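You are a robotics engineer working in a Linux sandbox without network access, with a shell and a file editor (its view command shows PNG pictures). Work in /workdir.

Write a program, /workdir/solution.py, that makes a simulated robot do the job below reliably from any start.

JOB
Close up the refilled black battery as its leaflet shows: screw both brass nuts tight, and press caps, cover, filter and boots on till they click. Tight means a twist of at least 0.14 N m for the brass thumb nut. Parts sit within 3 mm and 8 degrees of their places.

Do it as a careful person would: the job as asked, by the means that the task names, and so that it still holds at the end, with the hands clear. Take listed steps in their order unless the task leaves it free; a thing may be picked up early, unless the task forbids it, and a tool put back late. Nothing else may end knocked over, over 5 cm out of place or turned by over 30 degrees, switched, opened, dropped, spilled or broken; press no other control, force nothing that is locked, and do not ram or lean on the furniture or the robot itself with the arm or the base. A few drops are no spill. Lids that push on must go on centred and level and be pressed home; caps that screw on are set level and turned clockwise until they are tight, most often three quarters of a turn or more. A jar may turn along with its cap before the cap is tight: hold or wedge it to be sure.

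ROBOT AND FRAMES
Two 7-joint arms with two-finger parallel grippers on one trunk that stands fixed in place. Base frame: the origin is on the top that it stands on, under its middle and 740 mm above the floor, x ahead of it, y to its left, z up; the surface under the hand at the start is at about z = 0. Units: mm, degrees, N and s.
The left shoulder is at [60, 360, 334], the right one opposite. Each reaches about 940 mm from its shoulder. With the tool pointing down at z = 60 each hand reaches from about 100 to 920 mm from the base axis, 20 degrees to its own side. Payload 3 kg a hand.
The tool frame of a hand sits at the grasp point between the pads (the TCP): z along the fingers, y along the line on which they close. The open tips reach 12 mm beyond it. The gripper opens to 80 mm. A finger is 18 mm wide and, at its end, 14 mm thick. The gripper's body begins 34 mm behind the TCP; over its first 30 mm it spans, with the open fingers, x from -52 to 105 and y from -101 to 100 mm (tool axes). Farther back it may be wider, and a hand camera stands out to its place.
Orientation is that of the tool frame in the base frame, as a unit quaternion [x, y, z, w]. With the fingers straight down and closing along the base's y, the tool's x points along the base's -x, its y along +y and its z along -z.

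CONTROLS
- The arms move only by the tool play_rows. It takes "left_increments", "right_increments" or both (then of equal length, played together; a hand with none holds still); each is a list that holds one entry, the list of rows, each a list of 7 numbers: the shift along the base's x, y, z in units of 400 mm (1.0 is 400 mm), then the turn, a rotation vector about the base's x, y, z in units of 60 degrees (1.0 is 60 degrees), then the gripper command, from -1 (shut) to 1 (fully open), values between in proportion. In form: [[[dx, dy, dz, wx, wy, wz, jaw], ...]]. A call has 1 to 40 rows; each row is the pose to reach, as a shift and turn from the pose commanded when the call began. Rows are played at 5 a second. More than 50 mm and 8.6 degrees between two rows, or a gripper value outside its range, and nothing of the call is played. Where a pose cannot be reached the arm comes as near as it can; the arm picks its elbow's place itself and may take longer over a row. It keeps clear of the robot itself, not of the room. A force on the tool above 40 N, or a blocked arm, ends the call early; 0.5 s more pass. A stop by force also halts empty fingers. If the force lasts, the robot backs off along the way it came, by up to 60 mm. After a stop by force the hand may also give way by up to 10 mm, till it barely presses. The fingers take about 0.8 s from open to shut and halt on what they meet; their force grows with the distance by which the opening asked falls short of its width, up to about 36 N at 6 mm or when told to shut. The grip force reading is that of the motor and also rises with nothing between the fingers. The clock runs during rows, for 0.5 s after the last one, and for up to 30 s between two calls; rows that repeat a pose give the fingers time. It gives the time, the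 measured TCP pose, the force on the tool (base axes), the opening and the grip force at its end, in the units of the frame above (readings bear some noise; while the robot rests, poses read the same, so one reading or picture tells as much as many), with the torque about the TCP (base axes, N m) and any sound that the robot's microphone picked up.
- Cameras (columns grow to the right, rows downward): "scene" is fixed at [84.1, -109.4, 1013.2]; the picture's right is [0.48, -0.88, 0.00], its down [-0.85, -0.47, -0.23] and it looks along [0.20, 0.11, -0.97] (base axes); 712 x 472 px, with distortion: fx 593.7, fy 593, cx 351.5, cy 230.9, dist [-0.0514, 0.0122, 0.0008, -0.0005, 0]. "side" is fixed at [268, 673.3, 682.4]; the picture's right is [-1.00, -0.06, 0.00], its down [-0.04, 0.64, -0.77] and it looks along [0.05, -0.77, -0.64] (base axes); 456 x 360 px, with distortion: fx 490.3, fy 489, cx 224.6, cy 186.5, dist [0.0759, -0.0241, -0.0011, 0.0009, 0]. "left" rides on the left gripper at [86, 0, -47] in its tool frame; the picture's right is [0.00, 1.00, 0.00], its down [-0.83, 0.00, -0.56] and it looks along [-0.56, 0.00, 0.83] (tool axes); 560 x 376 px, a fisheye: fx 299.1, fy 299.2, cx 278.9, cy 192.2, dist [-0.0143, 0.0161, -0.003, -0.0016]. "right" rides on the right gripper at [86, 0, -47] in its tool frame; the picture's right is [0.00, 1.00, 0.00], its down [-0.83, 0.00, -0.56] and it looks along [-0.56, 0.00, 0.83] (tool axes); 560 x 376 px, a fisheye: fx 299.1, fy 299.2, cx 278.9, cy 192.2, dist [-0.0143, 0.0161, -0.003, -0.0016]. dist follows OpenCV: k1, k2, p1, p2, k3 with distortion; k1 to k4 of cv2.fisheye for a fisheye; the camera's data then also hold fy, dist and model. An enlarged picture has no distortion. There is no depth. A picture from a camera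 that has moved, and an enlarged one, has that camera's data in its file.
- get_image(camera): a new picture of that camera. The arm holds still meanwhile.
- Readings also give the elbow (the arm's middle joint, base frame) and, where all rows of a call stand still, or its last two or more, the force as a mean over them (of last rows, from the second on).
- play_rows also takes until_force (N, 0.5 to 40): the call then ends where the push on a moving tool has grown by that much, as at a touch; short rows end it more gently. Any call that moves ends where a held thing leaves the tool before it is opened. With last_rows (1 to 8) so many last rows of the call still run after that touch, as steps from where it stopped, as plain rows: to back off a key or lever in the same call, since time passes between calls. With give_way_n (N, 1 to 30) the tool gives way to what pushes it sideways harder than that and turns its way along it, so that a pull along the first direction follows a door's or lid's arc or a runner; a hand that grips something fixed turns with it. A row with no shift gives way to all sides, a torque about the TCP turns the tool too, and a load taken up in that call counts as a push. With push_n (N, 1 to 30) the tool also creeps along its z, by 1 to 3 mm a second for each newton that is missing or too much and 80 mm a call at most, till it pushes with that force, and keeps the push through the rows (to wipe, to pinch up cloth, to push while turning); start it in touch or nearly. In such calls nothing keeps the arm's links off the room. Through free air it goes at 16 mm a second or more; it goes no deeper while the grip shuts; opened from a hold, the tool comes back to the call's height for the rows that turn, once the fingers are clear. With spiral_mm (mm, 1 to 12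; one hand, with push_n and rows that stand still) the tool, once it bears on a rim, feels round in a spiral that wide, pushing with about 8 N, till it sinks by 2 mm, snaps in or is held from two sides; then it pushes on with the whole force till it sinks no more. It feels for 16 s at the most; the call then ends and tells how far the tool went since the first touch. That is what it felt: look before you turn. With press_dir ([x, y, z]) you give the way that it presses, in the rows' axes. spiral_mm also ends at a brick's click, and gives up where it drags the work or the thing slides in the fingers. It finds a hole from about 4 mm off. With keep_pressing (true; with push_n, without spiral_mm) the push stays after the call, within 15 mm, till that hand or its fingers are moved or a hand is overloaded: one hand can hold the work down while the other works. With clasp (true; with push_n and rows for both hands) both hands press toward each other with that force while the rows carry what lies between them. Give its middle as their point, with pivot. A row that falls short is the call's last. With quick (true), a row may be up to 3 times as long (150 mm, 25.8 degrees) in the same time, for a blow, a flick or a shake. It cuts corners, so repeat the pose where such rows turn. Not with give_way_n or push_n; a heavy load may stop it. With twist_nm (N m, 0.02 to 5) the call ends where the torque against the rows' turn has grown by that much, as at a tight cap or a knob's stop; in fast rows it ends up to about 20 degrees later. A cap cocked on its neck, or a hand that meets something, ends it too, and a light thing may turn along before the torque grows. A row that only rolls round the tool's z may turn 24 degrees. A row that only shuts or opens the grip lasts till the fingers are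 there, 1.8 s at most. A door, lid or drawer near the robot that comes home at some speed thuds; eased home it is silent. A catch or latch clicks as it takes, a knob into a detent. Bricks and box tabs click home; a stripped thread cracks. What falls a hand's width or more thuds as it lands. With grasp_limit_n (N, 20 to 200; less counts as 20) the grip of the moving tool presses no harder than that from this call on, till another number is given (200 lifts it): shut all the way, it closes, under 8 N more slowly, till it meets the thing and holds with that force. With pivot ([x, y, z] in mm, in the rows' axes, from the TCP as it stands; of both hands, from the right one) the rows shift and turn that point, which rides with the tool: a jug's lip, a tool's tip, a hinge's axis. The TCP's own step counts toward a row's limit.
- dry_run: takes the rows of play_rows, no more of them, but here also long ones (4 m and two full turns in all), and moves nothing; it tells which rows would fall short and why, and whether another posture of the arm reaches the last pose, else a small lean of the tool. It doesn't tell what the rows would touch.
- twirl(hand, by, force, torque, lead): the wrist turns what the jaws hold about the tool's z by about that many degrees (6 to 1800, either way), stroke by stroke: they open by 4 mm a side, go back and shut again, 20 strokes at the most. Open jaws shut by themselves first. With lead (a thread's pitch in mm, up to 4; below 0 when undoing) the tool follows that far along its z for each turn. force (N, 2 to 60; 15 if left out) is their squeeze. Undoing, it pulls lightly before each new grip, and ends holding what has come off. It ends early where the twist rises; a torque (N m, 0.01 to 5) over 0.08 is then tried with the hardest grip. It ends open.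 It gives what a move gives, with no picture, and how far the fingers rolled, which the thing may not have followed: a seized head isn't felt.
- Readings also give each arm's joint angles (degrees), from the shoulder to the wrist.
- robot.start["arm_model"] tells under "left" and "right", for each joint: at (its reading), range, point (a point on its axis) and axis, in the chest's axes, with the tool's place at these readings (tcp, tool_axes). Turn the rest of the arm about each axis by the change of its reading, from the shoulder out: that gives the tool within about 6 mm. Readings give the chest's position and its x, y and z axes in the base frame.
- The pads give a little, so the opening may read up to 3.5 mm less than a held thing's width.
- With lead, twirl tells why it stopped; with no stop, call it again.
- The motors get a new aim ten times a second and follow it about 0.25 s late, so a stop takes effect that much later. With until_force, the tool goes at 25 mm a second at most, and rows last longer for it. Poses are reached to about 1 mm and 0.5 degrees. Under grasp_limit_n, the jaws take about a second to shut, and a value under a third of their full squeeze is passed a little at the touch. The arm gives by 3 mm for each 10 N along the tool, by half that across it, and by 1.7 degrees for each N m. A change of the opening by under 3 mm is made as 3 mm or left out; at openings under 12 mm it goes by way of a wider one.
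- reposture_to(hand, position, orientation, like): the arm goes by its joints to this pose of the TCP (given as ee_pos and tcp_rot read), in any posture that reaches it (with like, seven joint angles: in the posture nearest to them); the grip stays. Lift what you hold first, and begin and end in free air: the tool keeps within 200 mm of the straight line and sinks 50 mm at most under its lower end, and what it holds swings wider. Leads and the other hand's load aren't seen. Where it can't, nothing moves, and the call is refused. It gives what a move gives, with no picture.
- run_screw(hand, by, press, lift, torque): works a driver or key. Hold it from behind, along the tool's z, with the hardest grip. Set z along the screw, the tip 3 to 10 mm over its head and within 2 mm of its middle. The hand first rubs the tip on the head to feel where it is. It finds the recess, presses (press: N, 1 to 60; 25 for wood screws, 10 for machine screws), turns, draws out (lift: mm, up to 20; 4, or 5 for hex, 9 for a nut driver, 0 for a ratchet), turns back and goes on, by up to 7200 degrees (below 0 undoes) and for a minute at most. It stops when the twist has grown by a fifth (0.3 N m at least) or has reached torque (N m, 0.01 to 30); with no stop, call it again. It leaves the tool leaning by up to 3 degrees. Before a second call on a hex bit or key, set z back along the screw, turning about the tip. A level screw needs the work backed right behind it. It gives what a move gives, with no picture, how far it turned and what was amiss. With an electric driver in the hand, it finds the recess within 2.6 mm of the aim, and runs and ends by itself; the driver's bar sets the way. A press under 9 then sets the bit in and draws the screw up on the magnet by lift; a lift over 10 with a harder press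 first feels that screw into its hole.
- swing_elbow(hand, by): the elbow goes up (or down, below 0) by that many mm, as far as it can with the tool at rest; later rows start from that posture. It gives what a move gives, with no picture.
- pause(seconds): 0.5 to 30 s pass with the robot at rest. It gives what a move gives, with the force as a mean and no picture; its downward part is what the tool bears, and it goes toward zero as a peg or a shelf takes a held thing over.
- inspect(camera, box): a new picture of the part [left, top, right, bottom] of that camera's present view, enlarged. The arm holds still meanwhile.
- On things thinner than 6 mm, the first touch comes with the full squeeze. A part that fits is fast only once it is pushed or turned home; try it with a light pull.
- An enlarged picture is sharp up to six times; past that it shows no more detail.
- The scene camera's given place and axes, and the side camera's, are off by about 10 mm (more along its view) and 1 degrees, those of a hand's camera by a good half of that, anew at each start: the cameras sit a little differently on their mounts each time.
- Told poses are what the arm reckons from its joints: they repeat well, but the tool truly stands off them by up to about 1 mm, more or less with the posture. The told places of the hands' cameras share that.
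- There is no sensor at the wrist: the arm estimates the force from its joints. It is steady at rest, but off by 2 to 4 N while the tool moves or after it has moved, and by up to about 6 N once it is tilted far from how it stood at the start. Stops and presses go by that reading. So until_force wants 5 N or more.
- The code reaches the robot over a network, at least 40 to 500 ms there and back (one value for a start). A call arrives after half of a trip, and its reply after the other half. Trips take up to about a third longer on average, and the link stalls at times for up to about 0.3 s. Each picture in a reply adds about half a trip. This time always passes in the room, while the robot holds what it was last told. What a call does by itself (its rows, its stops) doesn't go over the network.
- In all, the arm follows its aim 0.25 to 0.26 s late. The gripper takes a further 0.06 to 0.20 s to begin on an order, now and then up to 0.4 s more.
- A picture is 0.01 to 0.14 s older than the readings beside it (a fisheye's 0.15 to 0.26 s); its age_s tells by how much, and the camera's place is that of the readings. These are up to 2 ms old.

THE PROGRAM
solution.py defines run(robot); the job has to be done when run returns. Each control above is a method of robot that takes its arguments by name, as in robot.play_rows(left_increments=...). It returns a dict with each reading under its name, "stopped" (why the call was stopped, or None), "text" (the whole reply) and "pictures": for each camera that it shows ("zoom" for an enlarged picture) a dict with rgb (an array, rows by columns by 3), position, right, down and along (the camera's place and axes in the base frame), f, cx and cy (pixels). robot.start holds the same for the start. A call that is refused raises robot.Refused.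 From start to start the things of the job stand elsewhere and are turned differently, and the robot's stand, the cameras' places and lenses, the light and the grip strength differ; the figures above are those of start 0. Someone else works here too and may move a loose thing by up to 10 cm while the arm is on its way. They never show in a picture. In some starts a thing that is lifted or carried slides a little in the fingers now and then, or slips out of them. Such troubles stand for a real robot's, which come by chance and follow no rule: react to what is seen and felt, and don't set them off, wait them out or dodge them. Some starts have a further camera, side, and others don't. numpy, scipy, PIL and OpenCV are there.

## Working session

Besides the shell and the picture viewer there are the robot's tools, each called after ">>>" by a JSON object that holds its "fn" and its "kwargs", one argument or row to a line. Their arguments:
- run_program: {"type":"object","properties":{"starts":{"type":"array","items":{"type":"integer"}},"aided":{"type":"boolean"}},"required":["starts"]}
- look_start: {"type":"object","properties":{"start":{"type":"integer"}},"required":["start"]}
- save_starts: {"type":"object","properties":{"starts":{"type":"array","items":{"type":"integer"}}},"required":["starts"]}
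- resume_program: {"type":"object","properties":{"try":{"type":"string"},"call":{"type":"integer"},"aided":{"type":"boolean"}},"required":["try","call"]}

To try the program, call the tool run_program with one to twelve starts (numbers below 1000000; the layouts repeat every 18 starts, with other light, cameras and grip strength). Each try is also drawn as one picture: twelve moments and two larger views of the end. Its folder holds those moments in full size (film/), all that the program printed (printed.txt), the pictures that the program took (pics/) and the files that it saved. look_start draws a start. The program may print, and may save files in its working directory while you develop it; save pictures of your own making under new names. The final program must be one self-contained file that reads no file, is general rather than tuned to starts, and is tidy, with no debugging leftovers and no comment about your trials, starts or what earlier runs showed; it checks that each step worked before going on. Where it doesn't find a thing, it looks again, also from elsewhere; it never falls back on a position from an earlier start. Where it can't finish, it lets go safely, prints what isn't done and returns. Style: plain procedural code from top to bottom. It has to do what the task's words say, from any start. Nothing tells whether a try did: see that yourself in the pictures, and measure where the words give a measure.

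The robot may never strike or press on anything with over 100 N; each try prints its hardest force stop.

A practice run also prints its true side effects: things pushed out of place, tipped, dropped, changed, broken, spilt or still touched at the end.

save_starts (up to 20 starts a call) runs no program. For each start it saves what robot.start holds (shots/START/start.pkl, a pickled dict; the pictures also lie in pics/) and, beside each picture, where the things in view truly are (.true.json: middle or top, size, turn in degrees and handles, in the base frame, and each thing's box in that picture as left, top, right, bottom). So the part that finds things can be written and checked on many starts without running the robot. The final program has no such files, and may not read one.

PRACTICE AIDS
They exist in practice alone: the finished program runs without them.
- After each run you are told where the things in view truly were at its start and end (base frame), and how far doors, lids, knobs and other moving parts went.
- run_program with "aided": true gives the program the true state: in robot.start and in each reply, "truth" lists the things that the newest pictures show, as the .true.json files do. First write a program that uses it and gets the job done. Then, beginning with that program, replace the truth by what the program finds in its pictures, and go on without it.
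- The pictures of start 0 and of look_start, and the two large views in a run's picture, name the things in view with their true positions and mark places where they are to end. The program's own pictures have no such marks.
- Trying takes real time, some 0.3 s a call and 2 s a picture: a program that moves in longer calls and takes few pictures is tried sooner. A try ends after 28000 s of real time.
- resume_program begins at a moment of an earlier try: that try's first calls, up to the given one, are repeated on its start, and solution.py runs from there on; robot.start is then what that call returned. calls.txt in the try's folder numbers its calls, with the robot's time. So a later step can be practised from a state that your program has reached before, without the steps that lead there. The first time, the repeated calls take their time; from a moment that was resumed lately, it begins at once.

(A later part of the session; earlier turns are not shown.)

```bash
cd /workdir && grep -n "^def " src/*.py | awk -F'def ' '{print $1 $2}' | cut -c1-130
```

```text
src/10_camera.py:5:turn(axis, degrees):
src/10_camera.py:9:turn_by(vector):
src/10_camera.py:13:unit(v):
src/10_camera.py:17:wrap(angle, period=360.0):
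src/10_camera.py:21:apart(a, b):
src/10_camera.py:25:lattice(*axes):
src/10_camera.py:29:mounted(picture, mount):
src/10_camera.py:35:fisheye_gain(view, angle):
src/10_camera.py:39:project(view, points):
src/10_camera.py:51:on_level(view, pixels, z):
src/10_camera.py:58:inside(view, pixels, border=3):
src/10_camera.py:63:sample(image, pixels):
src/10_camera.py:73:line_edges(start, end, count):
src/10_camera.py:79:box_edges(x0, x1, y0, y1, z, count):
src/10_camera.py:84:ring_edges(x, y, z, radius, count):
src/10_camera.py:90:placed(edges, position, rotation):
src/10_camera.py:94:edge_pixels(view, edges):
src/10_camera.py:100:seek_edges(view, edges, reach):
src/10_camera.py:116:fit_edges(model, guess, spread, reaches):
src/10_camera.py:139:best_shift(view, edges, shifts, blur):
src/10_camera.py:155:tones(rgb):
src/10_camera.py:161:is_red(rgb):
src/15_fingers.py:14:from_tool(view):
src/15_fingers.py:20:fit_mount(whole, close_ups):
src/20_battery.py:6:on_battery(pose, points):
src/20_battery.py:10:battery_edges():
src/20_battery.py:25:battery_guesses(view):
src/20_battery.py:51:fit_battery(view, guess, edges):
src/20_battery.py:62:battery_blocks(fitted):
src/20_battery.py:73:open_battery_edges(view, pose, fitted):
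src/25_parts.py:5:against_bench(view):
src/25_parts.py:16:disc(radius):
src/25_parts.py:20:large_patches(mask, pixels):
src/25_parts.py:25:bench_mask(view):
src/25_parts.py:43:cylinder_edges(view, foot, axis, radius, low, high, bevel=0.0):
src/25_parts.py:61:part_edges(view, kind, foot, axis=UP):
src/25_parts.py:72:resting(thing):
src/25_parts.py:79:kinds_of_colour(tone):
src/25_parts.py:89:ring_tones(view, at, z, radius, count):
src/25_parts.py:93:top_matches(view, kind, at):
src/25_parts.py:101:fit_along(view, edges, directions, spans):
src/25_parts.py:114:fit_resting(view, thing, span):
src/25_parts.py:126:hollowness(view, thing):
src/25_parts.py:136:all_poses(kind, at, heading=0.0):
src/25_parts.py:143:best_pose(view, poses, expected):
src/25_parts.py:153:blobs(view, mask):
src/25_parts.py:164:find_round_parts(view):
src/25_parts.py:182:cover_edges(view, foot, rotation):
src/25_parts.py:191:fit_cover(view, near, heading):
src/25_parts.py:205:find_cover(view):
src/30_room.py:21:attitude(stance):
src/30_room.py:25:shoulder(hand):
src/30_room.py:29:bearing(hand, place):
src/30_room.py:33:wrist_heading(hand, place, heading):
src/30_room.py:39:wrist(hand, stance):
src/30_room.py:46:strain(hand, stance):
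src/30_room.py:58:box_points(xs, ys, zs, step=6.0):
src/30_room.py:63:body_points():
src/30_room.py:76:finger_points(opening):
src/30_room.py:82:hand_points(hand, stance, fingers):
src/30_room.py:86:map_cells(points):
src/30_room.py:90:footprint(at, heading, length, width):
src/30_room.py:98:thing_block(thing):
src/30_room.py:106:plain_bench(view):
src/30_room.py:118:carve(job, view):
src/30_room.py:132:run_sums(values, mask):
src/30_room.py:138:leaflet_heights(taken, white):
src/30_room.py:151:fixed_heights(job):
src/30_room.py:164:height_map(job, without=()):
src/30_room.py:185:padded(heights, margin):
src/30_room.py:190:padded_maps(heights):
src/30_room.py:194:overlap(heights, points):
src/30_room.py:199:in_sight(heights, stance, point):
src/30_room.py:206:crowding(maps, hand, stance, fingers):
src/40_move.py:5:command(job, control, **arguments):
src/40_move.py:16:tool_pose(job, hand):
src/40_move.py:20:stance_of(job, hand):
src/40_move.py:28:raised(stance, by):
src/40_move.py:32:at_level(stance, z):
src/40_move.py:36:rows_for(job, hand, stances):
src/40_move.py:47:play(job, hand, rows, **options):
src/40_move.py:56:stand(job, hand, rows, **options):
src/40_move.py:60:set_jaw(job, hand, opening, **options):
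src/40_move.py:66:grips_something(job, hand):
src/40_move.py:76:check_hold(job, hand):
src/40_move.py:83:spaced(job, hand, stances, step):
src/40_move.py:93:follow(job, hand, stances, step=42.0, **options):
src/40_move.py:116:travel(job, hand, way):
src/40_move.py:130:in_reach(job, hand, stances):
src/40_move.py:139:route(hand, start, end, heights, load, lowest):
src/40_move.py:153:load_points(kind):
src/40_move.py:161:way_to(job, hand, stance):
src/40_move.py:168:rise(job, hand, level):
src/40_move.py:177:take_posture(job, hand, position, joints):
src/40_move.py:195:park(job, hand):
src/40_move.py:201:limber(job, hand):
src/40_move.py:207:take_turn(job, hand):
src/40_move.py:215:go_first_reachable(job, options, tries=24):
src/50_look.py:5:look(job, hand, box=None):
src/50_look.py:14:look_at(job, hand, point, radius):
src/50_look.py:25:calibrate(job, hand):
src/50_look.py:35:note_battery(job, view):
src/50_look.py:50:hand_shadow(job, view):
src/50_look.py:62:still_needed(job, kind):
src/50_look.py:66:missing_kinds(job, things):
src/50_look.py:70:examine(job, hand, found, kinds):
src/50_look.py:83:find_strays(job, view):
src/50_look.py:93:note_things(job, hand, view):
src/50_look.py:120:look_down(job, place, height=480.0, hands=tuple(HANDS), towards=None):
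src/50_look.py:143:look_again(job, place):
src/50_look.py:148:study(job, thing):
src/50_look.py:158:survey(job):
src/50_look.py:166:loose(job, kind):
src/50_look.py:178:search(job, found):
src/60_pick.py:14:open_width(kind):
src/60_pick.py:18:below_tcp(tilt):
src/60_pick.py:23:lowest_level(tilt):
src/60_pick.py:28:grip_stance(hand, thing, at, heading, tilt):
src/60_pick.py:39:upright_tilt(thing, heading, tilt):
src/60_pick.py:45:by_its_ends(thing, heading):
src/60_pick.py:49:tips_up(thing, heading, tilt):
src/60_pick.py:54:grip_options(thing, maps, hands, tilts, asides=(0,)):
src/60_pick.py:82:forget(job, thing):
src/60_pick.py:86:sight(job, hand, thing, disturbed=False):
src/60_pick.py:104:lower(job, hand, stance):
src/60_pick.py:112:measure_hold(job):
src/60_pick.py:133:pick_up(job, option):
src/60_pick.py:167:holding_stance(held, foot, heading):
src/60_pick.py:174:let_go(job, opening=None):
src/60_pick.py:179:free_spots(job, hand, heights, keep_clear):
src/60_pick.py:192:put_down(job, keep_clear=None):
src/60_pick.py:224:fitters(job):
src/60_pick.py:233:slide_cover(job, cover):
src/60_pick.py:268:ways_to_take(job, things, hands=tuple(HANDS), tilts=TILTS, limit=np.inf, asides=(0,)):
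src/60_pick.py:273:move_part(job, options, keep_clear=None):
src/60_pick.py:282:move_neighbour(job, thing):
src/60_pick.py:296:push_battery(job, moved):
src/60_pick.py:320:shift_battery(job, thing):
src/60_pick.py:338:fetch(job, kind, hands, tilt):
src/70_fit.py:14:seat_point(job, step, level):
src/70_fit.py:18:foot_level(job):
src/70_fit.py:24:seat_options(job, step, held):
src/70_fit.py:41:seat_grips(job, step):
src/70_fit.py:53:go_over_seat(job, step, held):
src/70_fit.py:61:sight_battery(job, hand, step):
src/70_fit.py:77:bring_in(job, step, nudge):
src/70_fit.py:107:press(job, hand, depth, force):
src/70_fit.py:114:press_on_top(job, hand, step, along, force):
src/70_fit.py:128:free_turn(job, hand, stance, way):
src/70_fit.py:142:roll(job, hand, angle, sink, step, **options):
src/70_fit.py:153:stroke(job, hand, start, angle, squeeze, **options):
src/70_fit.py:166:screw_tight(job, hand, step, turns):
src/70_fit.py:184:seen_above_home(job, hand, step):
src/70_fit.py:204:set_on(job, step, clicks):
src/70_fit.py:219:fit_part(job, step, clicks):
src/80_run.py:5:new_job(robot):
src/80_run.py:44:recover(job):
src/80_run.py:56:do_step(job, step):
src/80_run.py:73:withdraw(job):
src/80_run.py:86:get_bearings(job):
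src/80_run.py:102:run(robot):
```

```bash
cd /workdir && cat src/00_head.py src/10_camera.py src/15_fingers.py src/50_look.py dev/hooks.py
```

```text
"""Close up the refilled battery in the leaflet's order: caps, cover, filter, spacers, nuts, boots.

Units are mm, degrees and N. The battery's own frame has x along its length (the red terminal
at -x), y toward the terminal row and z up from the bench.
"""
import itertools

import cv2
import numpy as np
from scipy import ndimage
from scipy.optimize import least_squares
from scipy.spatial.transform import Rotation

HANDS = {"left": 1, "right": -1}
UP = np.array([0.0, 0.0, 1.0])

# Round parts: radius and height.
ROUND = {"cap": (7.0, 11.0), "filter": (8.0, 18.0), "spacer": (7.0, 9.0), "nut": (9.0, 11.0),
         "black boot": (13.0, 29.0), "red boot": (13.0, 29.0)}
BEVEL = {"cap": 1.0, "filter": 0.8, "spacer": 0.0, "nut": 0.4, "black boot": 1.5, "red boot": 1.5}
BORE = {"spacer": 3.8, "nut": 3.1}
MOUTH = {"cap": 5.4, "black boot": 10.1, "red boot": 10.1}  # radius of the opening in the foot
STEM = {"filter": (5.0, 8.0), "nut": (6.0, 3.0)}  # radius and height of a narrower foot
COVER = (73.5, 22.0, 15.0)  # half length, half width, height

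# The battery, in its own frame.
CASE = (75.0, 43.5, 80.0)  # half length, half width, height
NECKS = [((i - 2.5) * 23.5, -18.8) for i in range(6)]
STUDS = [(-61.0, 30.25), (61.0, 30.25)]
VENT = (0.0, 31.3)
RIBS = 84.0  # the level of the ribs beside the necks

# The leaflet's steps: the part, its place, the level of its foot when home, and the level at which it enters.
STEPS = ([("cap", neck, 80.0, 87.0) for neck in NECKS]
         + [("cover", (0.0, -18.8), 80.0, 83.0), ("filter", VENT, 86.0, 94.0)]
         + [("spacer", stud, 93.5, 115.0) for stud in STUDS]
         + [("nut", stud, 102.5, 115.0) for stud in STUDS]
         + [("black boot", STUDS[1], 90.0, 113.5), ("red boot", STUDS[0], 90.0, 113.5)])

TIP = 11.8  # from the TCP to the finger tips
CAMERA = np.array([85.9, 0.0, -46.9])  # in the tool frame
CAMERA_LEAN = 34.25  # of its view toward the fingers


class Setback(Exception):
    """A step did not work out."""


# ---------------------------------------------------------------- geometry and cameras

def turn(axis, degrees):
    return Rotation.from_euler(axis, degrees, degrees=True).as_matrix()


def turn_by(vector):
    return Rotation.from_rotvec(vector, degrees=True).as_matrix()


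def unit(v):
    return v / (np.linalg.norm(v, axis=-1, keepdims=True) + 1e-12)


def wrap(angle, period=360.0):
    return (angle + period / 2) % period - period / 2


def apart(a, b):
    return float(np.hypot(a[0] - b[0], a[1] - b[1]))


def lattice(*axes):
    return np.stack(np.meshgrid(*axes, indexing="ij"), -1).reshape(-1, len(axes)).astype(float)


def mounted(picture, mount):
    """The picture with its camera's true place, given the mount's error in camera axes."""
    told = np.stack([picture["right"], picture["down"], picture["along"]], 1)
    return {**picture, "eye": picture["position"] + told @ mount[:3], "axes": told @ turn_by(mount[3:])}


def fisheye_gain(view, angle):
    return np.polyval([*view["dist"][::-1], 1.0], angle ** 2)


def project(view, points):
    x, y, z = np.moveaxis((np.asarray(points, float) - view["eye"]) @ view["axes"], -1, 0)
    if view.get("model") == "fisheye":
        radius = np.hypot(x, y) + 1e-9
        angle = np.minimum(np.arctan2(radius, z), 1.4)
        scale = angle * fisheye_gain(view, angle) / radius
    else:
        scale = 1 / np.maximum(z, 1.0)
    return np.stack([view["cx"] + view["f"] * scale * x,
                     view["cy"] + view.get("fy", view["f"]) * scale * y], -1)


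def on_level(view, pixels, z):
    """Where the rays of an enlarged picture's pixels meet the level z."""
    flat = (np.asarray(pixels, float) - [view["cx"], view["cy"]]) / view["f"]
    rays = np.concatenate([flat, np.ones_like(flat[..., :1])], -1) @ view["axes"].T
    return view["eye"] + rays * (z - view["eye"][2]) / np.minimum(rays[..., 2:], -1e-3)


def inside(view, pixels, border=3):
    height, width = view["rgb"].shape[:2]
    return np.all((pixels >= border) & (pixels <= [width - 1 - border, height - 1 - border]), -1)


def sample(image, pixels):
    """The nearest pixels' values."""
    columns = np.clip(np.rint(pixels[..., 0]), 0, image.shape[1] - 1).astype(int)
    rows = np.clip(np.rint(pixels[..., 1]), 0, image.shape[0] - 1).astype(int)
    return image[rows, columns]


# ---------------------------------------------------------------- fitting edge models to pictures
# An edge model is an array of rows: a point and the edge's direction there.

def line_edges(start, end, count):
    start, end = np.array(start, float), np.array(end, float)
    points = start + (end - start) * np.linspace(0.12, 0.88, count)[:, None]
    return np.hstack([points, np.tile(unit(end - start), (count, 1))])


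def box_edges(x0, x1, y0, y1, z, count):
    corners = [(x0, y0, z), (x1, y0, z), (x1, y1, z), (x0, y1, z)]
    return np.vstack([line_edges(corners[i - 1], corners[i], count) for i in range(4)])


def ring_edges(x, y, z, radius, count):
    angle = np.arange(count) * 2 * np.pi / count
    cos, sin = np.cos(angle), np.sin(angle)
    return np.stack([x + radius * cos, y + radius * sin, z + 0 * cos, -sin, cos, 0 * cos], 1)


def placed(edges, position, rotation):
    return np.hstack([edges[:, :3] @ rotation.T + position, edges[:, 3:] @ rotation.T])


def edge_pixels(view, edges):
    pixels = project(view, edges[:, :3])
    along = unit(project(view, edges[:, :3] + 0.1 * edges[:, 3:]) - pixels)
    return pixels, along[:, ::-1] * [1, -1]


def seek_edges(view, edges, reach):
    """For each model point: the picture's edge within reach pixels, its normal and its weight."""
    pixels, normals = edge_pixels(view, edges)
    steps = np.arange(-reach - 3, reach + 3.01, 0.25)
    probes = (pixels[:, None] + steps[:, None] * normals[:, None]).astype(np.float32)
    image, along = view["rgb"].astype(np.float32), (normals[:, None, ::-1] * [1, -1]).astype(np.float32)
    colours = np.mean([cv2.remap(image, probes + aside * along, None, cv2.INTER_LINEAR, borderMode=cv2.BORDER_REPLICATE)
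                       for aside in (-1.5, -0.5, 0.5, 1.5)], 0)
    slope = 4 * np.linalg.norm(ndimage.gaussian_filter1d(colours, 3, axis=1, order=1), axis=2)
    peaks = (slope >= np.roll(slope, 1, 1)) & (slope > np.roll(slope, -1, 1)) & (np.abs(steps) <= reach)
    best = np.argmax(slope * peaks * np.exp(-(steps / reach) ** 2), 1)
    strength = (slope * peaks * np.clip(130 / (colours.mean(2) + 20), 1, 2.5))[np.arange(len(best)), best]
    weight = np.clip((strength - 4) / 16, 0, 1) * inside(view, pixels, 5)
    return pixels + steps[best, None] * normals, normals, weight


def fit_edges(model, guess, spread, reaches):
    """Fit the parameters of model(parameters) -> [(view, edges), ...] with a shrinking search reach.

    Gives the parameters and the share of the points in view that lie on an edge of the picture.
    """
    guess = values = np.array(guess, float)
    for reach in reaches:
        found = [seek_edges(view, edges, reach) for view, edges in model(values)]

        def misses(trial):
            return np.concatenate([np.sum((project(view, edges[:, :3]) - at) * normals, 1)
                                   for (view, edges), (at, normals, _) in zip(model(trial), found)])

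        strength = weight = np.concatenate([item[2] for item in found])
        for _ in range(3):
            values = least_squares(lambda v: np.r_[misses(v) * weight, (v - guess) / spread], values,
                                   method="lm", max_nfev=3 * len(guess) + 3).x
            weight = strength / np.sqrt(1 + (misses(values) / (0.2 * reach)) ** 2)
    shown = sum(inside(view, project(view, edges[:, :3]), 5).sum() for view, edges in model(values))
    hits = (np.abs(misses(values)) < 0.5 * reaches[-1]) & (strength > 0.15)
    return values, hits.sum() / max(shown, 0.5 * len(hits))


def best_shift(view, edges, shifts, blur):
    """The shift of an edge model, out of the given ones, that lays it best on the picture's edges."""
    image = cv2.GaussianBlur(view["rgb"].astype(np.float32), (0, 0), blur)
    down, right = np.gradient(image, axis=(0, 1))
    tensor = np.stack([(right * right - down * down).sum(2), 2 * (right * down).sum(2)], -1)
    tensor /= np.linalg.norm(tensor, axis=2, keepdims=True) + (14 / blur) ** 2
    across, up = edge_pixels(view, edges)[1].T
    wanted = np.stack([across * across - up * up, 2 * across * up], -1)
    scores = []
    for some in np.array_split(shifts, 1 + len(shifts) // 2000):
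        pixels = project(view, edges[:, :3] + some[:, None])
        scores.append(np.mean(np.sum(sample(tensor, pixels) * wanted, -1) * inside(view, pixels), 1))
    scores = np.concatenate(scores)
    return shifts[np.argmax(scores)], scores.max()


def tones(rgb):
    """Log brightness, greenness and warmth."""
    red, green, blue = np.moveaxis(np.log(np.asarray(rgb, np.float32) + 8), -1, 0)
    return (red + green + blue) / 3, green - (red + blue) / 2, red - blue


def is_red(rgb):
    _, green, warm = tones(rgb)
    return (green < -0.13) & (warm > 0.35)


# ---------------------------------------------------------------- a hand camera's mount, from its fingers

# Edges of one fully open finger in the tool frame.
FINGER_LINES = np.array([
    (8.75, 49.41, 8.49, 8.60, 49.50, -5.51), (6.26, 40.55, 11.42, 6.93, 48.54, 11.10),
    (9.04, 54.00, 8.00, 8.83, 54.26, -5.48), (8.99, 48.04, -5.99, -9.01, 47.92, -6.07),
    (-8.77, 40.01, -5.49, -8.93, 48.00, -5.63), (8.74, 55.61, -5.86, 9.39, 60.41, -14.07),
    (-8.89, 47.91, -6.12, -9.85, 52.87, -14.37), (-8.79, 40.01, -5.49, -8.71, 39.91, 0.01),
    (9.04, 47.85, -6.10, 9.72, 54.51, -17.24)])


def from_tool(view):
    """The same view, with its camera's place given in the tool frame."""
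    rotation = np.stack([-np.array(view["down"]), view["right"], view["along"]], 1) @ turn("y", CAMERA_LEAN)
    return {**view, "eye": (view["eye"] - view["position"]) @ rotation + CAMERA, "axes": rotation.T @ view["axes"]}


def fit_mount(whole, close_ups):
    """The mount's error, from the whole picture and one close-up of each open finger."""
    fingers = [np.vstack([line_edges(line[:3] * [1, side, 1], line[3:] * [1, side, 1], 10) for line in FINGER_LINES])
               for side in (-1, 1)]
    both, told = np.vstack(fingers), from_tool(mounted(whole, np.zeros(6)))
    span = np.arange(-20, 20.1, 1.0)
    shift = best_shift(told, both[::3], lattice(span, span, span[::2]) @ told["axes"].T, 1.6)[0]
    mount = fit_edges(lambda m: [(from_tool(mounted(whole, m)), both)], np.r_[-shift @ told["axes"], 0, 0, 0],
                      np.repeat([5.0, 0.5], 3), (4, 3, 2))[0]
    return fit_edges(lambda m: [(from_tool(mounted(view, m)), edges) for view, edges in zip(close_ups, fingers)],
                     mount, np.repeat([5.0, 1.0], 3), (7, 5, 3, 3))


# ---------------------------------------------------------------- looking

def look(job, hand, box=None):
    """A picture from a hand's camera: all of its view, or the given box enlarged."""
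    if box is None:
        picture = command(job, "get_image", camera=hand)["pictures"][hand]
    else:
        picture = command(job, "inspect", camera=hand, box=[int(value) for value in box])["pictures"]["zoom"]
    return mounted(picture, job["mount"].get(hand, np.zeros(6)))


def look_at(job, hand, point, radius):
    """An enlarged picture of what lies within a radius of a point."""
    lens = from_tool(mounted(job["lens"][hand], job["mount"].get(hand, np.zeros(6))))
    position, rotation = tool_pose(job, hand)
    local = (np.asarray(point, float) - position) @ rotation
    size = np.array(lens["rgb"].shape[1::-1])
    half = min(lens["f"] * np.arctan2(radius, np.linalg.norm(local - lens["eye"])), 0.42 * size[1])
    middle = np.clip(project(lens, local), half, size - half)
    return look(job, hand, [*(middle - half), *(middle + half)])


def calibrate(job, hand):
    """Learn how the hand's camera sits on its mount."""
    set_jaw(job, hand, 80)
    position, rotation = tool_pose(job, hand)
    close_ups = [look_at(job, hand, position + rotation @ (4, 48 * side, 0), 28) for side in (-1, 1)]
    mount, score = fit_mount(look(job, hand), close_ups)
    if score > 0.7:
        job["mount"][hand] = mount


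def note_battery(job, view):
    """Update the battery's pose if this picture shows it."""
    known = [job["battery"]] if job["battery"] is not None else []
    for guess in itertools.chain(known, battery_guesses(view)):
        edges = open_battery_edges(view, guess, job["fitted"])
        pixels = project(view, on_battery(guess, edges[:, :3]))
        edges = edges[inside(view, pixels, 8) & ~sample(hand_shadow(job, view), pixels)]
        if len(edges) >= 50:
            pose, score = fit_battery(view, guess, edges)
            if score > 0.55 and abs(pose[2]) < 8:
                job["battery"] = pose
                return True
    return False


def hand_shadow(job, view):
    """The pixels that the fingers and what they hold may hide."""
    shadow = np.zeros(view["rgb"].shape[:2], np.uint8)
    if job["held"]:
        length, width, height = thing_block(job["held"])
        width = width or length
        part = box_points((-length - 3, length + 3), (-width - 1, width + 1), (-height, 1), 200) + job["held"]["foot"]
        for points in (part, finger_points(2 * width + 3)):
            cv2.fillConvexPoly(shadow, cv2.convexHull(project(from_tool(view), points).astype(np.int32)), 1)
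    return shadow > 0


def still_needed(job, kind):
    return sum(step[0] == kind for step in STEPS if step not in job["fitted"])


def missing_kinds(job, things):
    return [kind for kind in ROUND if sum(thing["kind"] == kind for thing in things) < still_needed(job, kind)]


def examine(job, hand, found, kinds):
    """Take a close look at a thing that has newly come to rest: which of these kinds is it, and how does it lie?"""
    poses = [pose for kind in kinds for pose in all_poses(kind, found["at"])]
    if not poses:
        return found
    view = look_at(job, hand, [*found["at"], 8], 45)
    before = [thing for thing in job["things"] if thing["kind"] in ROUND and apart(thing["at"], found["at"]) < 25]
    best = best_pose(view, poses, resting(before[0])[1] if before else UP)
    around = project(view, ring_edges(*best["at"], 6, ROUND[best["kind"]][0] + ROUND[best["kind"]][1] / 2, 24)[:, :3])
    free = sample(bench_mask(view), around).mean()
    return best if best["score"] > 0.5 and best["score"] + free / 2 > 0.95 else found


def find_strays(job, view):
    """Small things that touch larger ones in the picture: what is left of the patches without all known things."""
    heights, (rows, columns) = padded(height_map(job), 3), np.nonzero(~bench_mask(view))
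    mask = ~bench_mask(view)
    for z in range(0, 130, 5):
        mask[rows, columns] &= sample(heights, map_cells(on_level(view, np.stack([columns, rows], 1), z))) <= z
    mask = cv2.morphologyEx(mask.astype(np.uint8), cv2.MORPH_OPEN, disc(2.5 * view["f"] / view["eye"][2]))
    return [{"kind": None, "at": middle} for middle, _, _ in blobs(view, mask)]


def note_things(job, hand, view):
    """Update the list of loose things from a picture taken from above."""
    def gone(thing):
        pixels = project(view, ring_edges(*thing["at"], 6, 4.5, 8)[:, :3])
        return inside(view, pixels, 8).all() and sample(bench_mask(view), pixels).mean() > 0.7

    things = [thing for thing in job["things"] if not gone(thing)]
    for found in find_round_parts(view) + find_cover(view):
        same = [thing for thing in things
                if apart(thing["at"], found["at"]) < 12 or thing["kind"] == found["kind"] == "cover"]
        others = [thing for thing in things if not any(thing is other for other in same)]
        if job["middle"] is not None and found["kind"] != "cover":
            if any(thing["score"] > 0 and (thing["kind"] == found["kind"] or thing.get("lean"))
                   and apart(thing["at"], found["at"]) < 5 for thing in same):
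                continue
            others = [thing for thing in others if thing["score"] > 0 or apart(thing["at"], found["at"]) > 25]
            found = examine(job, hand, found, missing_kinds(job, others) or {found["kind"]} - {None})
        found["score"] -= 0.3 * apart(found["at"], view["eye"]) / view["eye"][2]
        if all(thing["round"] < job["round"] or thing["score"] < found["score"] for thing in same):
            things = others + [{**found, "round": job["round"]}]
    job["things"] = things
    for stray in find_strays(job, view) if job["middle"] is not None and missing_kinds(job, things) else ():
        found = examine(job, hand, stray, missing_kinds(job, things))
        if found["kind"] and all(apart(thing["at"], found["at"]) > 10 for thing in things):
            things.append({**found, "round": job["round"]})


def look_down(job, place, height=480.0, hands=tuple(HANDS), towards=None):
    """Look at the bench from above a place, straight down or towards another, and note what is there."""
    options = []
    for hand, swing, tilt in itertools.product(hands, (0, -40, 40, -80, 80), (34, 15, 50, 65)):
        stance = np.array([0, 0, 0, 0.6 * bearing(hand, place) + swing, tilt], float)
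        stance[:3] = [place[0], place[1], 0] - attitude(stance) @ (CAMERA + turn("y", -CAMERA_LEAN) @ (0, 0, height))
        stance[:3] = min(stance[0], 520), np.clip(stance[1], -560, 680), max(stance[2], UNSEEN + 50)
        options.append((strain(hand, stance) + abs(tilt - 34) / 6 + abs(swing) / 40, hand, [stance]))
    chosen = go_first_reachable(job, options, 8)
    if chosen:
        hand = chosen[1]
        if hand not in job["mount"]:
            calibrate(job, hand)
        if job["jaw"][hand] < 80 and not job["held"]:
            set_jaw(job, hand, 80)
        if hand in job["mount"]:
            view = look_at(job, hand, [*(place if towards is None else towards)[:2], 0], 0.4 * height)
            carve(job, look(job, hand))
            carve(job, view)
            note_battery(job, view)
            note_things(job, hand, view)


def look_again(job, place):
    job["round"] += 1
    look_down(job, place, 420)


def study(job, thing):
    """Look round a thing from all sides, to learn how much room there is. Gives False if that was done before."""
    if any(apart(place, thing["at"]) < 60 for place in job["studied"]):
        return False
    job["studied"].append(thing["at"])
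    for offset in ((-210, 0), (-110, 0), (0, -130), (0, 0), (0, 130), (110, 0)):
        look_down(job, thing["at"] + offset, 400, towards=thing["at"])
    return True


def survey(job):
    """Look over the whole work place, each hand on its own side."""
    job["round"] += 1
    for hand in sorted(HANDS, key=lambda hand: hand not in job["out"]):
        for x, y in ((280, 290), (440, 300), (440, 70), (270, 60), (115, -125)):
            look_down(job, (x, y * HANDS[hand]), hands=[hand])


def loose(job, kind):
    """The parts of a kind that lie among this job's things, or have rolled to where the bench was bare before."""
    def distance(thing):
        return apart(thing["at"], job["middle"])

    def rolled(thing):
        return "lean" in thing and not sample(fixed_heights(job), map_cells(thing["at"]))

    ours = [thing for thing in job["things"] if thing["kind"] == kind and (distance(thing) < 470 or rolled(thing))]
    return sorted(ours, key=distance)[:still_needed(job, kind)]


def search(job, found):
    """Look from one place after another until found() holds: near the last trouble, then everywhere."""
    job["round"] += 1
    places = lattice((110, 280, 440), (-480, -300, -100, 100, 300, 520))
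    start = job["middle"] if job["lost near"] is None else job["lost near"]
    for place in [start] + sorted(places, key=lambda place: apart(place, start)):
        if found():
            break
        look_down(job, place)
    return found()

# ---- development hooks
import pickle as _pk, sys as _sys, time as _time
np.set_printoptions(suppress=True,precision=2,linewidth=200,legacy='1.25')
_F=[None]; _V=[]; _N=[0]
def _log(*a):
    if _F[0] is None: _F[0]=open('trace.txt','w')
    print(*a,file=_F[0],flush=True)
def _who(n=3):
    f=_sys._getframe(2); out=[]
    while f and len(out)<n:
        if f.f_code.co_name not in('command','play','stand','look','look_at','w','_call','follow','<lambda>','<listcomp>','go_first_reachable','set_jaw','rise','fit_part','do_step','run','<module>','<genexpr>','_run_code','_run_module_as_main'): out.append(f.f_code.co_name)
        f=f.f_back
    return '<'.join(out[:2])
class _R:
    def __init__(s,r): s._r=r; s.start=r.start; s.Refused=r.Refused
    def __getattr__(s,n):
        def _call(**k):
            try: r=getattr(s._r,n)(**k)
            except s.Refused as e: _log('REFUSED',n,_who(),e); raise
            _N[0]+=1
            h=k.get('hand') or ('left' if 'left_increments' in k else 'right')
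            ex=' | '.join(l[:200] for l in r['text'].split('\n') if not l.startswith(('left_','right_','chest','t:','left joints','right joints','stops so')))
            ex=ex.replace('the force on the tool changed by as much as was asked','TOUCH').replace("; the commanded pose now lies on the row's line, as far along as the tool got",'')
            if n=='dry_run':
                if 'every row' not in ex: _log(_N[0],'  dry',h[0],ex[28:])
            elif h+'_ee_pos' not in r:
                if 'heard' in ex: _log(_N[0],n,ex)
            else:
                o={a:b for a,b in k.items() if a in('push_n','spiral_mm','twist_nm','by')}
                _log(_N[0],r['t'],_who(),'' if n=='play_rows' else n,h[0],r[h+'_ee_pos'],'F',r[h+'_ft_force'],'Tz',r[h+'_ft_torque'][2],'w',r[h+'_grip_width'],r[h+'_grip_force'],o or '',ex)
            if 'truth' in r and n in('inspect','get_image'): s.truth=r['truth']
            return r
        return _call
def _wrap(name,after):
    f=globals()[name]
    def w(*a,**k):
        r=f(*a,**k)
        try: after(r,*a)
        except Exception as e: _log('hook',name,e)
        return r
    globals()[name]=w
def _keep(r,job,hand,*a):
    _V.append({**{k:v for k,v in r.items() if k!='rgb'},'png':cv2.imencode('.png',r['rgb'])[1],'n':_N[0],'tool':tool_pose(job,hand),'who':_who(),'hand':hand,'held':job['held'] and dict(job['held']),'battery':job['battery'],'fitted':list(job['fitted']),'truth':job['robot'].__dict__.get('truth'),'width':job['now'][hand+'_grip_width'],'things':[dict(t) for t in job['things']]})
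_wrap('look',_keep)
_wrap('fit_mount',lambda r,*a:_log('  mount',r[0].round(2),round(r[1],2)))
_wrap('fit_battery',lambda r,*a:_log('  battery',r[0].round(2),round(r[1],2),len(a[2])))
_wrap('sight',lambda r,j,h,t,*a:_log('  sight',t['kind'],r['at'].round(1),round(r['score'],2)))
_wrap('go_first_reachable',lambda r,j,*a:_log('  chose',r and (round(r[0],1),r[1],r[2][-1].round(0).tolist(),[round(x) for x in j['now'][r[1]+'_joint angles']])))
_wrap('survey',lambda r,j:_log('  things',[(t['kind'],*t['at'].round().tolist()) for t in j['things']]))
_wrap('do_step',lambda r,j,s:_log('== STEP',s[0],r,j['clicks']))
_wrap('fit_along',lambda r,*a:_who().split('<')[0] in('measure_hold','seen_above_home') and _log('  ',_who(),r[0].round(1),round(r[1],2)))
_run=run; _J=[]
_wrap('new_job',lambda r,*a:_J.append(r))
_print=print
def print(*a,**k):
    _print(*a,**k)
    if 'file' not in k: _log('!!',*a)
def run(robot):
    try: _run(_R(robot))
    except Exception as e:
        import traceback; _log(traceback.format_exc()); print('CRASH',repr(e)[:150])
    finally:
        _pk.dump(_V,open('views.pkl','wb'))
        if _J: _pk.dump({k:v for k,v in _J[0].items() if k not in('robot','ground')},open('job.pkl','wb'))
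        _log('cpu',_time.process_time())
```

```bash
cd /workdir && cat src/40_move.py src/80_run.py; sed -n 1,60p src/30_room.py
```

```text
# ---------------------------------------------------------------- moving

def command(job, control, **arguments):
    reply = getattr(job["robot"], control)(**arguments)
    job["now"].update(reply)
    for line in reply["text"].splitlines():
        if line.startswith("heard:"):
            job["clicks"] += line.count("snap") + line.count("click") - line.count("pop")
    if "hand" in arguments:
        job["aim"][arguments["hand"]] = tool_pose(job, arguments["hand"])[0]
    return reply


def tool_pose(job, hand):
    return np.array(job["now"][hand + "_ee_pos"], float), Rotation.from_quat(job["now"][hand + "_tcp_rot"]).as_matrix()


def stance_of(job, hand):
    position, rotation = tool_pose(job, hand)
    heading = np.degrees(np.arctan2(-rotation[0, 1], rotation[1, 1]))
    by_joint = bearing(hand, position) + HANDS[hand] * job["now"][hand + "_joint angles"][6]
    tilt = np.degrees(np.arctan2(rotation[2, 0], -rotation[2, 2]))
    return np.array([*position, by_joint + wrap(heading - by_joint), tilt])


def raised(stance, by):
    return stance + [0, 0, by, 0, 0]


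def at_level(stance, z):
    return raised(stance, z - stance[2])


def rows_for(job, hand, stances):
    position, rotation = job["aim"][hand], tool_pose(job, hand)[1]
    rows, before = [], np.zeros(3)
    for stance in stances:
        vector = Rotation.from_matrix(attitude(stance) @ rotation.T).as_rotvec(degrees=True)
        same_turns = [vector + laps * 360 * unit(vector) for laps in (0, -1, 1)]
        before = min(same_turns, key=lambda other: np.linalg.norm(other - before))
        rows.append([*((stance[:3] - position) / 400).tolist(), *(before / 60).tolist(), job["jaw"][hand] / 40 - 1])
    return rows


def play(job, hand, rows, **options):
    """Play rows, and keep track of the commanded position, from which the next rows count."""
    reply = command(job, "play_rows", **{hand + "_increments": [rows]}, **options)
    aim = job["aim"][hand] + 400 * np.array(rows[-1][:3])
    off = tool_pose(job, hand)[0] - aim
    job["aim"][hand] = aim + np.where(np.abs(off) < 1.2, 0.2 * any(rows[-1][:3]) * off, off)
    return reply


def stand(job, hand, rows, **options):
    return play(job, hand, [[0.0] * 6 + [job["jaw"][hand] / 40 - 1]] * rows, **options)


def set_jaw(job, hand, opening, **options):
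    job["jaw"][hand] = float(opening)
    stand(job, hand, 2, **options)
    return job["now"][hand + "_grip_width"]


def grips_something(job, hand):
    """Whether the fingers bear on a thing. On rubber their force comes and goes, so a low reading is taken twice."""
    def bearing_on():
        return job["now"][hand + "_grip_width"] > 3 and job["now"][hand + "_grip_force"] > 0.4

    if not bearing_on():
        stand(job, hand, 3)
    return bearing_on()


def check_hold(job, hand):
    if job["held"] and job["held"]["hand"] == hand and not grips_something(job, hand):
        kind, job["held"] = job["held"]["kind"], None
        job["lost near"] = tool_pose(job, hand)[0][:2]
        raise Setback(f"the {kind} slipped out of the fingers")


def spaced(job, hand, stances, step):
    """The way from the hand's stance through the given ones, in steps that a row can take."""
    fine = [np.r_[job["aim"][hand], stance_of(job, hand)[3:]]]
    for stance in stances:
        change = stance - fine[-1]
        count = int(np.ceil(max(np.linalg.norm(change[:3]) / step, np.linalg.norm(change[3:]) / 7.6, 1e-6)))
        fine += list(np.linspace(fine[-1], stance, count + 1)[1:])
    return fine[1:]


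def follow(job, hand, stances, step=42.0, **options):
    """Move through the stances. Gives True if a touch that was asked for ended the move."""
    fine = spaced(job, hand, stances + 2 * stances[-1:], step)
    while fine:
        here = stance_of(job, hand)
        if np.linalg.norm((fine[0] - here)[:3]) > 49 or np.linalg.norm(wrap((fine[0] - here)[3:])) > 8.4:
            raise Setback("the arm fell short on its way")
        some = list(itertools.takewhile(lambda stance: np.linalg.norm((stance - fine[0])[3:]) < 160, fine[:40]))
        fine = fine[len(some) - 1:] if len(some) < len(fine) else []
        stopped = play(job, hand, rows_for(job, hand, some), **options)["stopped"]
        check_hold(job, hand)
        if stopped and "left the tool" in stopped:  # said of soft parts that are still held
            passed = 1 + np.argmin(np.linalg.norm(some - stance_of(job, hand), axis=1))
            fine = spaced(job, hand, some[passed:] + fine, 1.1 * step)
        elif stopped and "until_force" in options:
            return True
        elif stopped:
            raise Setback(stopped)
    if np.linalg.norm(stance_of(job, hand)[:3] - stances[-1][:3]) > 12:
        raise Setback("the arm fell short of its aim")
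    return False


def travel(job, hand, way):
    """Follow a way through free air in stages, and lift the elbow whenever it comes near the mast."""
    def gap():
        return apart(job["now"][hand + "_elbow"], MAST)

    fine = spaced(job, hand, way, 30.0 if job["held"] else 40.0)
    while fine:
        count = max(4, int((gap() - 100) / 13))
        follow(job, hand, fine[:count])
        fine = fine[count:]
        if gap() < 185:
            command(job, "swing_elbow", hand=hand, by=150)


def in_reach(job, hand, stances):
    fine = spaced(job, hand, stances, 42.0)
    rows = rows_for(job, hand, fine[::-1 - len(fine) // 40][::-1])
    try:
        return "every row is in reach" in command(job, "dry_run", **{hand + "_increments": [rows]})["text"]
    except job["robot"].Refused:
        return False


def route(hand, start, end, heights, load, lowest):
    """Stances that lead round the shoulder, with the hand and its load above the heights: also the last, if need be."""
    share = np.linspace(0, 1, 25)[:, None]
    path = start + (end - start) * share
    ends = np.array([(np.radians(bearing(hand, stance)), apart(stance, shoulder(hand))) for stance in (start, end)])
    angle, radius = (ends[0] + (ends[1] - ends[0]) * share).T
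    if min(apart(stance, shoulder(hand)) for stance in path) < min(340, radius.min() - 5):
        path[:, :2] = shoulder(hand)[:2] + radius[:, None] * np.stack([np.cos(angle), np.sin(angle)], 1)
    levels = [stance[2] + overlap(heights, hand_points(hand, stance, load)) for stance in path]
    least = np.maximum(path[:, 2], lowest) if lowest else min(start[2], end[2])
    path[:, 2] = np.maximum(ndimage.maximum_filter1d(levels, 9) + 8, least)
    return list(path[::4]) + [raised(end, max(0, overlap(heights, hand_points(hand, end, load))))]


def load_points(kind):
    """The fingers with a part of this kind in them, or else from shut to open."""
    if not kind:
        return np.vstack([finger_points(opening) for opening in (0, 40, 80)])
    length, width, depth = (115, 23, 20) if kind == "cover" else (15, 14, 30)
    return np.vstack([finger_points(2 * width), box_points((-length, length), (-width, width), (0, depth), 12)])


def way_to(job, hand, stance):
    """An empty hand travels high, and a part is carried no higher than need be."""
    heights, here, kind = height_map(job), stance_of(job, hand), job["held"] and job["held"]["kind"]
    return route(hand, here, stance, padded(heights * (heights <= UNSEEN), 20), load_points(kind),
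                 0 if kind or apart(here, stance) < 20 else 148)


def rise(job, hand, level):
    """Go straight up to a level, or as near to it as is in reach."""
    here = stance_of(job, hand)
    for z in np.arange(level, here[2], -20):
        if in_reach(job, hand, [at_level(here, z)]):
            follow(job, hand, [at_level(here, z)])
            break


def take_posture(job, hand, position, joints):
    """Lead the hand out into free air on its own side, and bring the arm into a known posture if there is a way."""
    side, here = HANDS[hand], stance_of(job, hand)
    exits = ([440, 400 * side, 400, 15 * side, 0], [360, 0, 380, here[3], 0], [360, 0, 380, *here[3:]],
             at_level(here, 300))
    for stance in exits if hand in job["out"] else ():
        way = way_to(job, hand, np.array(stance, float))
        if in_reach(job, hand, way):
            follow(job, hand, way)
            break
    stance = np.array([position[0], side * position[1], position[2], 15 * side, 0], float)
    try:
        command(job, "reposture_to", hand=hand, position=stance[:3].tolist(), like=joints,
                orientation=Rotation.from_matrix(attitude(stance)).as_quat().tolist())
    except job["robot"].Refused:
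        follow(job, hand, way_to(job, hand, stance))


def park(job, hand):
    """Take an arm up and away, with the narrow side of its shoulder toward the other arm."""
    take_posture(job, hand, (506, 480, 706), [-95, 0, 80, 60, 0, 120, 0])
    job["out"].discard(hand)


def limber(job, hand):
    """Bring an arm into an easy posture for work."""
    take_posture(job, hand, (440, 400, 400), [-6, -32, 0, 140, 0, 72, 9])
    job["out"].add(hand)


def take_turn(job, hand):
    """Only one arm works over the bench at a time."""
    for other in job["out"] - {hand}:
        park(job, other)
    if hand not in job["out"]:
        limber(job, hand)


def go_first_reachable(job, options, tries=24):
    """Of options (cost, hand, stances, ...), take the cheapest that is in reach, and go to or over its first stance."""
    options = sorted((option for option in options if np.isfinite(option[0])), key=lambda option: option[0])[:400]
    failed, limbered = [], set(HANDS) - job["out"]

    def doubt(option):
        likeness = [np.linalg.norm((option[2][-1] - other[2][-1]) / [60, 60, 60, 30, 15])
                    for other in failed + job["doubted"] if other[1] == option[1]]
        return option[0] + 3 * (option[1] not in job["out"]) + 5 * np.sum(np.exp(-np.square(likeness)))

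    while options and len(failed) < tries:
        option = options.pop(int(np.argmin([doubt(option) for option in options])))
        _, hand, stances, *_ = option
        take_turn(job, hand)
        way = way_to(job, hand, stances[0])
        if in_reach(job, hand, way + stances):
            job["chosen"] = [option]
            travel(job, hand, way)
            return option
        failed.append(option)
        if hand not in limbered and (len(failed) > 5 or not options):
            limber(job, hand)
            limbered.add(hand)
            options, failed = options + failed, []
    return None


# ---------------------------------------------------------------- the job

def new_job(robot):
    """All that the program knows of the robot, the bench and the work so far."""
    xs, ys = (corner + 1 + 2 * CELL * np.arange(cells // 2) for corner, cells in zip(MAP_CORNER, MAP_CELLS))
    ground = lattice(xs, ys, [0])
    space = lattice(xs, ys, np.arange(2, UNSEEN, 10), [0]).astype(np.int16)
    behind = footprint((-120, 0), 0, 120, 800)
    job = {
        "robot": robot,
        "now": dict(robot.start),  # the latest readings
        "clicks": 0,  # heard so far
        "jaw": {hand: 80.0 for hand in HANDS},  # the openings asked for
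        "out": set(HANDS),  # the arms that are not parked
        "mount": {},  # the errors of the hands' cameras
        "battery": None,  # its pose
        "shifted": False,  # whether it has been pushed aside
        "things": [],  # what lies loose on the bench
        "middle": None,  # of the job's parts
        "round": 0,  # of looking: what is seen later replaces what was seen earlier
        "studied": [],  # places looked at from all sides
        "ground": ground,  # points on the bench
        "paper": np.zeros(len(ground)),  # how white each of them looked
        "unseen": space,  # points above the bench that may be taken, each with how often it seemed free
        "fixed": None,  # the heights that follow from these
        "explained": behind,  # the cells in which only known things stand
        "held": None,  # the part in the fingers
        "set on": None,  # the part that is on its place but not yet fast
        "fitted": [],  # the steps done
        "lost near": None,  # where to look first after a setback
        "chosen": [],  # the option last taken
        "doubted": [],  # those that led to setbacks in this step
        "unfit": [],  # hands and tilts that do not reach this step's place
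    }
    for x, y, length, width, _ in ROBOT:
        job["explained"] |= footprint((x, y), 0, length + 28, width and width + 28)
    job["aim"] = {hand: tool_pose(job, hand)[0] for hand in HANDS}
    job["lens"] = {hand: look(job, hand) for hand in HANDS}
    return job


def recover(job):
    """After a setback: free the hand, and look at where it happened."""
    for hand in job["out"]:
        if job["held"] and job["held"] is job["set on"]:
            let_go(job)
        rise(job, hand, 170)
    if job["held"]:
        put_down(job)
    if job["lost near"] is not None:
        look_again(job, job["lost near"])


def do_step(job, step):
    clicks = job["clicks"] + (step[0] not in BORE)
    for attempt in range(9):
        try:
            if attempt:
                recover(job)
            fit_part(job, step, clicks)
        except (Setback, job["robot"].Refused) as setback:
            print(f"{step[0]}: {setback}")
            job["doubted"] += job["chosen"]
            continue
        job["fitted"].append(step)
        job.update({"set on": None, "lost near": None, "doubted": [], "unfit": []})
        return True
    return False


def withdraw(job):
    """Put down what is still held, and take the hands away."""
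    for _ in range(3):
        try:
            if job["held"]:
                recover(job)
            for hand in list(job["out"]):
                park(job, hand)
            return
        except (Setback, job["robot"].Refused) as setback:
            print(f"withdrawing: {setback}")


def get_bearings(job):
    """Find the battery and the middle of its parts."""
    for _ in range(3):
        try:
            for hand in job["out"]:
                rise(job, hand, 400)
            survey(job)
            parts = [thing["at"] for thing in job["things"] if thing["kind"]]
            if parts:
                job["middle"] = np.median(parts, 0)
                return search(job, lambda: job["battery"] is not None)
        except (Setback, job["robot"].Refused) as setback:
            print(f"looking round: {setback}")
    return False


def run(robot):
    job = new_job(robot)
    if get_bearings(job):
        for step in STEPS:
            if not do_step(job, step):
                break
    withdraw(job)
    missing = [step[0] for step in STEPS if step not in job["fitted"]]
    print("Not done: " + ", ".join(missing) if missing else "The battery is closed up.")


# ---------------------------------------------------------------- room for the hand
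# A stance is the tool's x, y, z, its heading and its tilt about the line on which the fingers close.
# At heading 0 and tilt 0 the fingers point down and the camera is on the robot's side of them.

MAP_CORNER, MAP_CELLS, CELL = np.array([-240.0, -800.0]), (520, 860), 2.0
UNSEEN = 280.0  # the height taken for whatever was never seen to be free
HALO = (96, 66)  # half length and width of the ground that the battery hides or shades
MARGINS = {18: 0.0, 10: 1.0, 5: 3.0, 2: 9.0}  # clearance: what it costs to have no more than that

# The trunk and the arms' feet as upright blocks: x, y, half length, half width (0 if round), top.
MAST = (-30, 0, 20, 8, 600)
ROBOT = [(0, 0, 50, 0, 45), (-25, 0, 50, 24, 118), MAST] + [
    block for y in (360, -360) for block in ((55, y, 90, 0, 135), (-15, y, 75, 94, 70), (60, y, 76, 0, 600))]

# Points in the tool frame (the knuckle first), and how far the robot keeps each from the arms' first axes.
BULK = np.array([(0, 0, -207, 152), (0, 0, -70, 152), (0, 70, -70, 132), (0, -70, -70, 132), (88, 0, -66, 121)], float)


def attitude(stance):
    return turn("z", stance[3]) @ turn("y", 180 + stance[4])


def shoulder(hand):
    return np.array([60.0, 360.0 * HANDS[hand], 334.0])


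def bearing(hand, place):
    return float(np.degrees(np.arctan2(place[1] - shoulder(hand)[1], place[0] - shoulder(hand)[0])))


def wrist_heading(hand, place, heading):
    """The same heading, counted in the turn that the last joint can reach."""
    middle = bearing(hand, place) - 45 * HANDS[hand]
    return middle + wrap(heading - middle)


def wrist(hand, stance):
    axis = attitude(stance)[:, 2]
    knuckle = stance[:3] - 207 * axis
    inward = shoulder(hand) + 300 * UP - knuckle
    return knuckle + 88 * unit(inward - (inward @ axis) * axis)


def strain(hand, stance):
    """How awkward a stance is for the arm: about 0 if easy, over 25 if out of reach."""
    points = BULK[:, :3] @ attitude(stance).T + stance[:3]
    gap = np.min(np.hypot(points[:, 0] - shoulder("left")[0], np.abs(points[:, 1]) - shoulder("left")[1]) - BULK[:, 3])
    near, far = apart(points[0], shoulder(hand)), np.linalg.norm(wrist(hand, stance) - shoulder(hand))
    twist = abs(stance[3] - bearing(hand, stance) + 45 * HANDS[hand])
    toward_mast = max(0, apart(stance, MAST) - apart(points[0], MAST)) * (apart(points[0], MAST) < 200)
    return (np.interp(near, (235, 262, 360), (30, 6, 0)) + np.interp(far, (620, 700, 725), (0, 6, 30))
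            + np.interp(gap, (-25, -2, 0, 25), (30, 8, 3, 0)) + twist / 150 + max(0, twist - 125) / 8
            + min(toward_mast / 15, 6))


def box_points(xs, ys, zs, step=6.0):
    points = lattice(*(np.linspace(low, high, int(np.ceil((high - low) / step)) + 1) for low, high in (xs, ys, zs)))
    return points[np.any((points == points.min(0)) | (points == points.max(0)), 1)]
```

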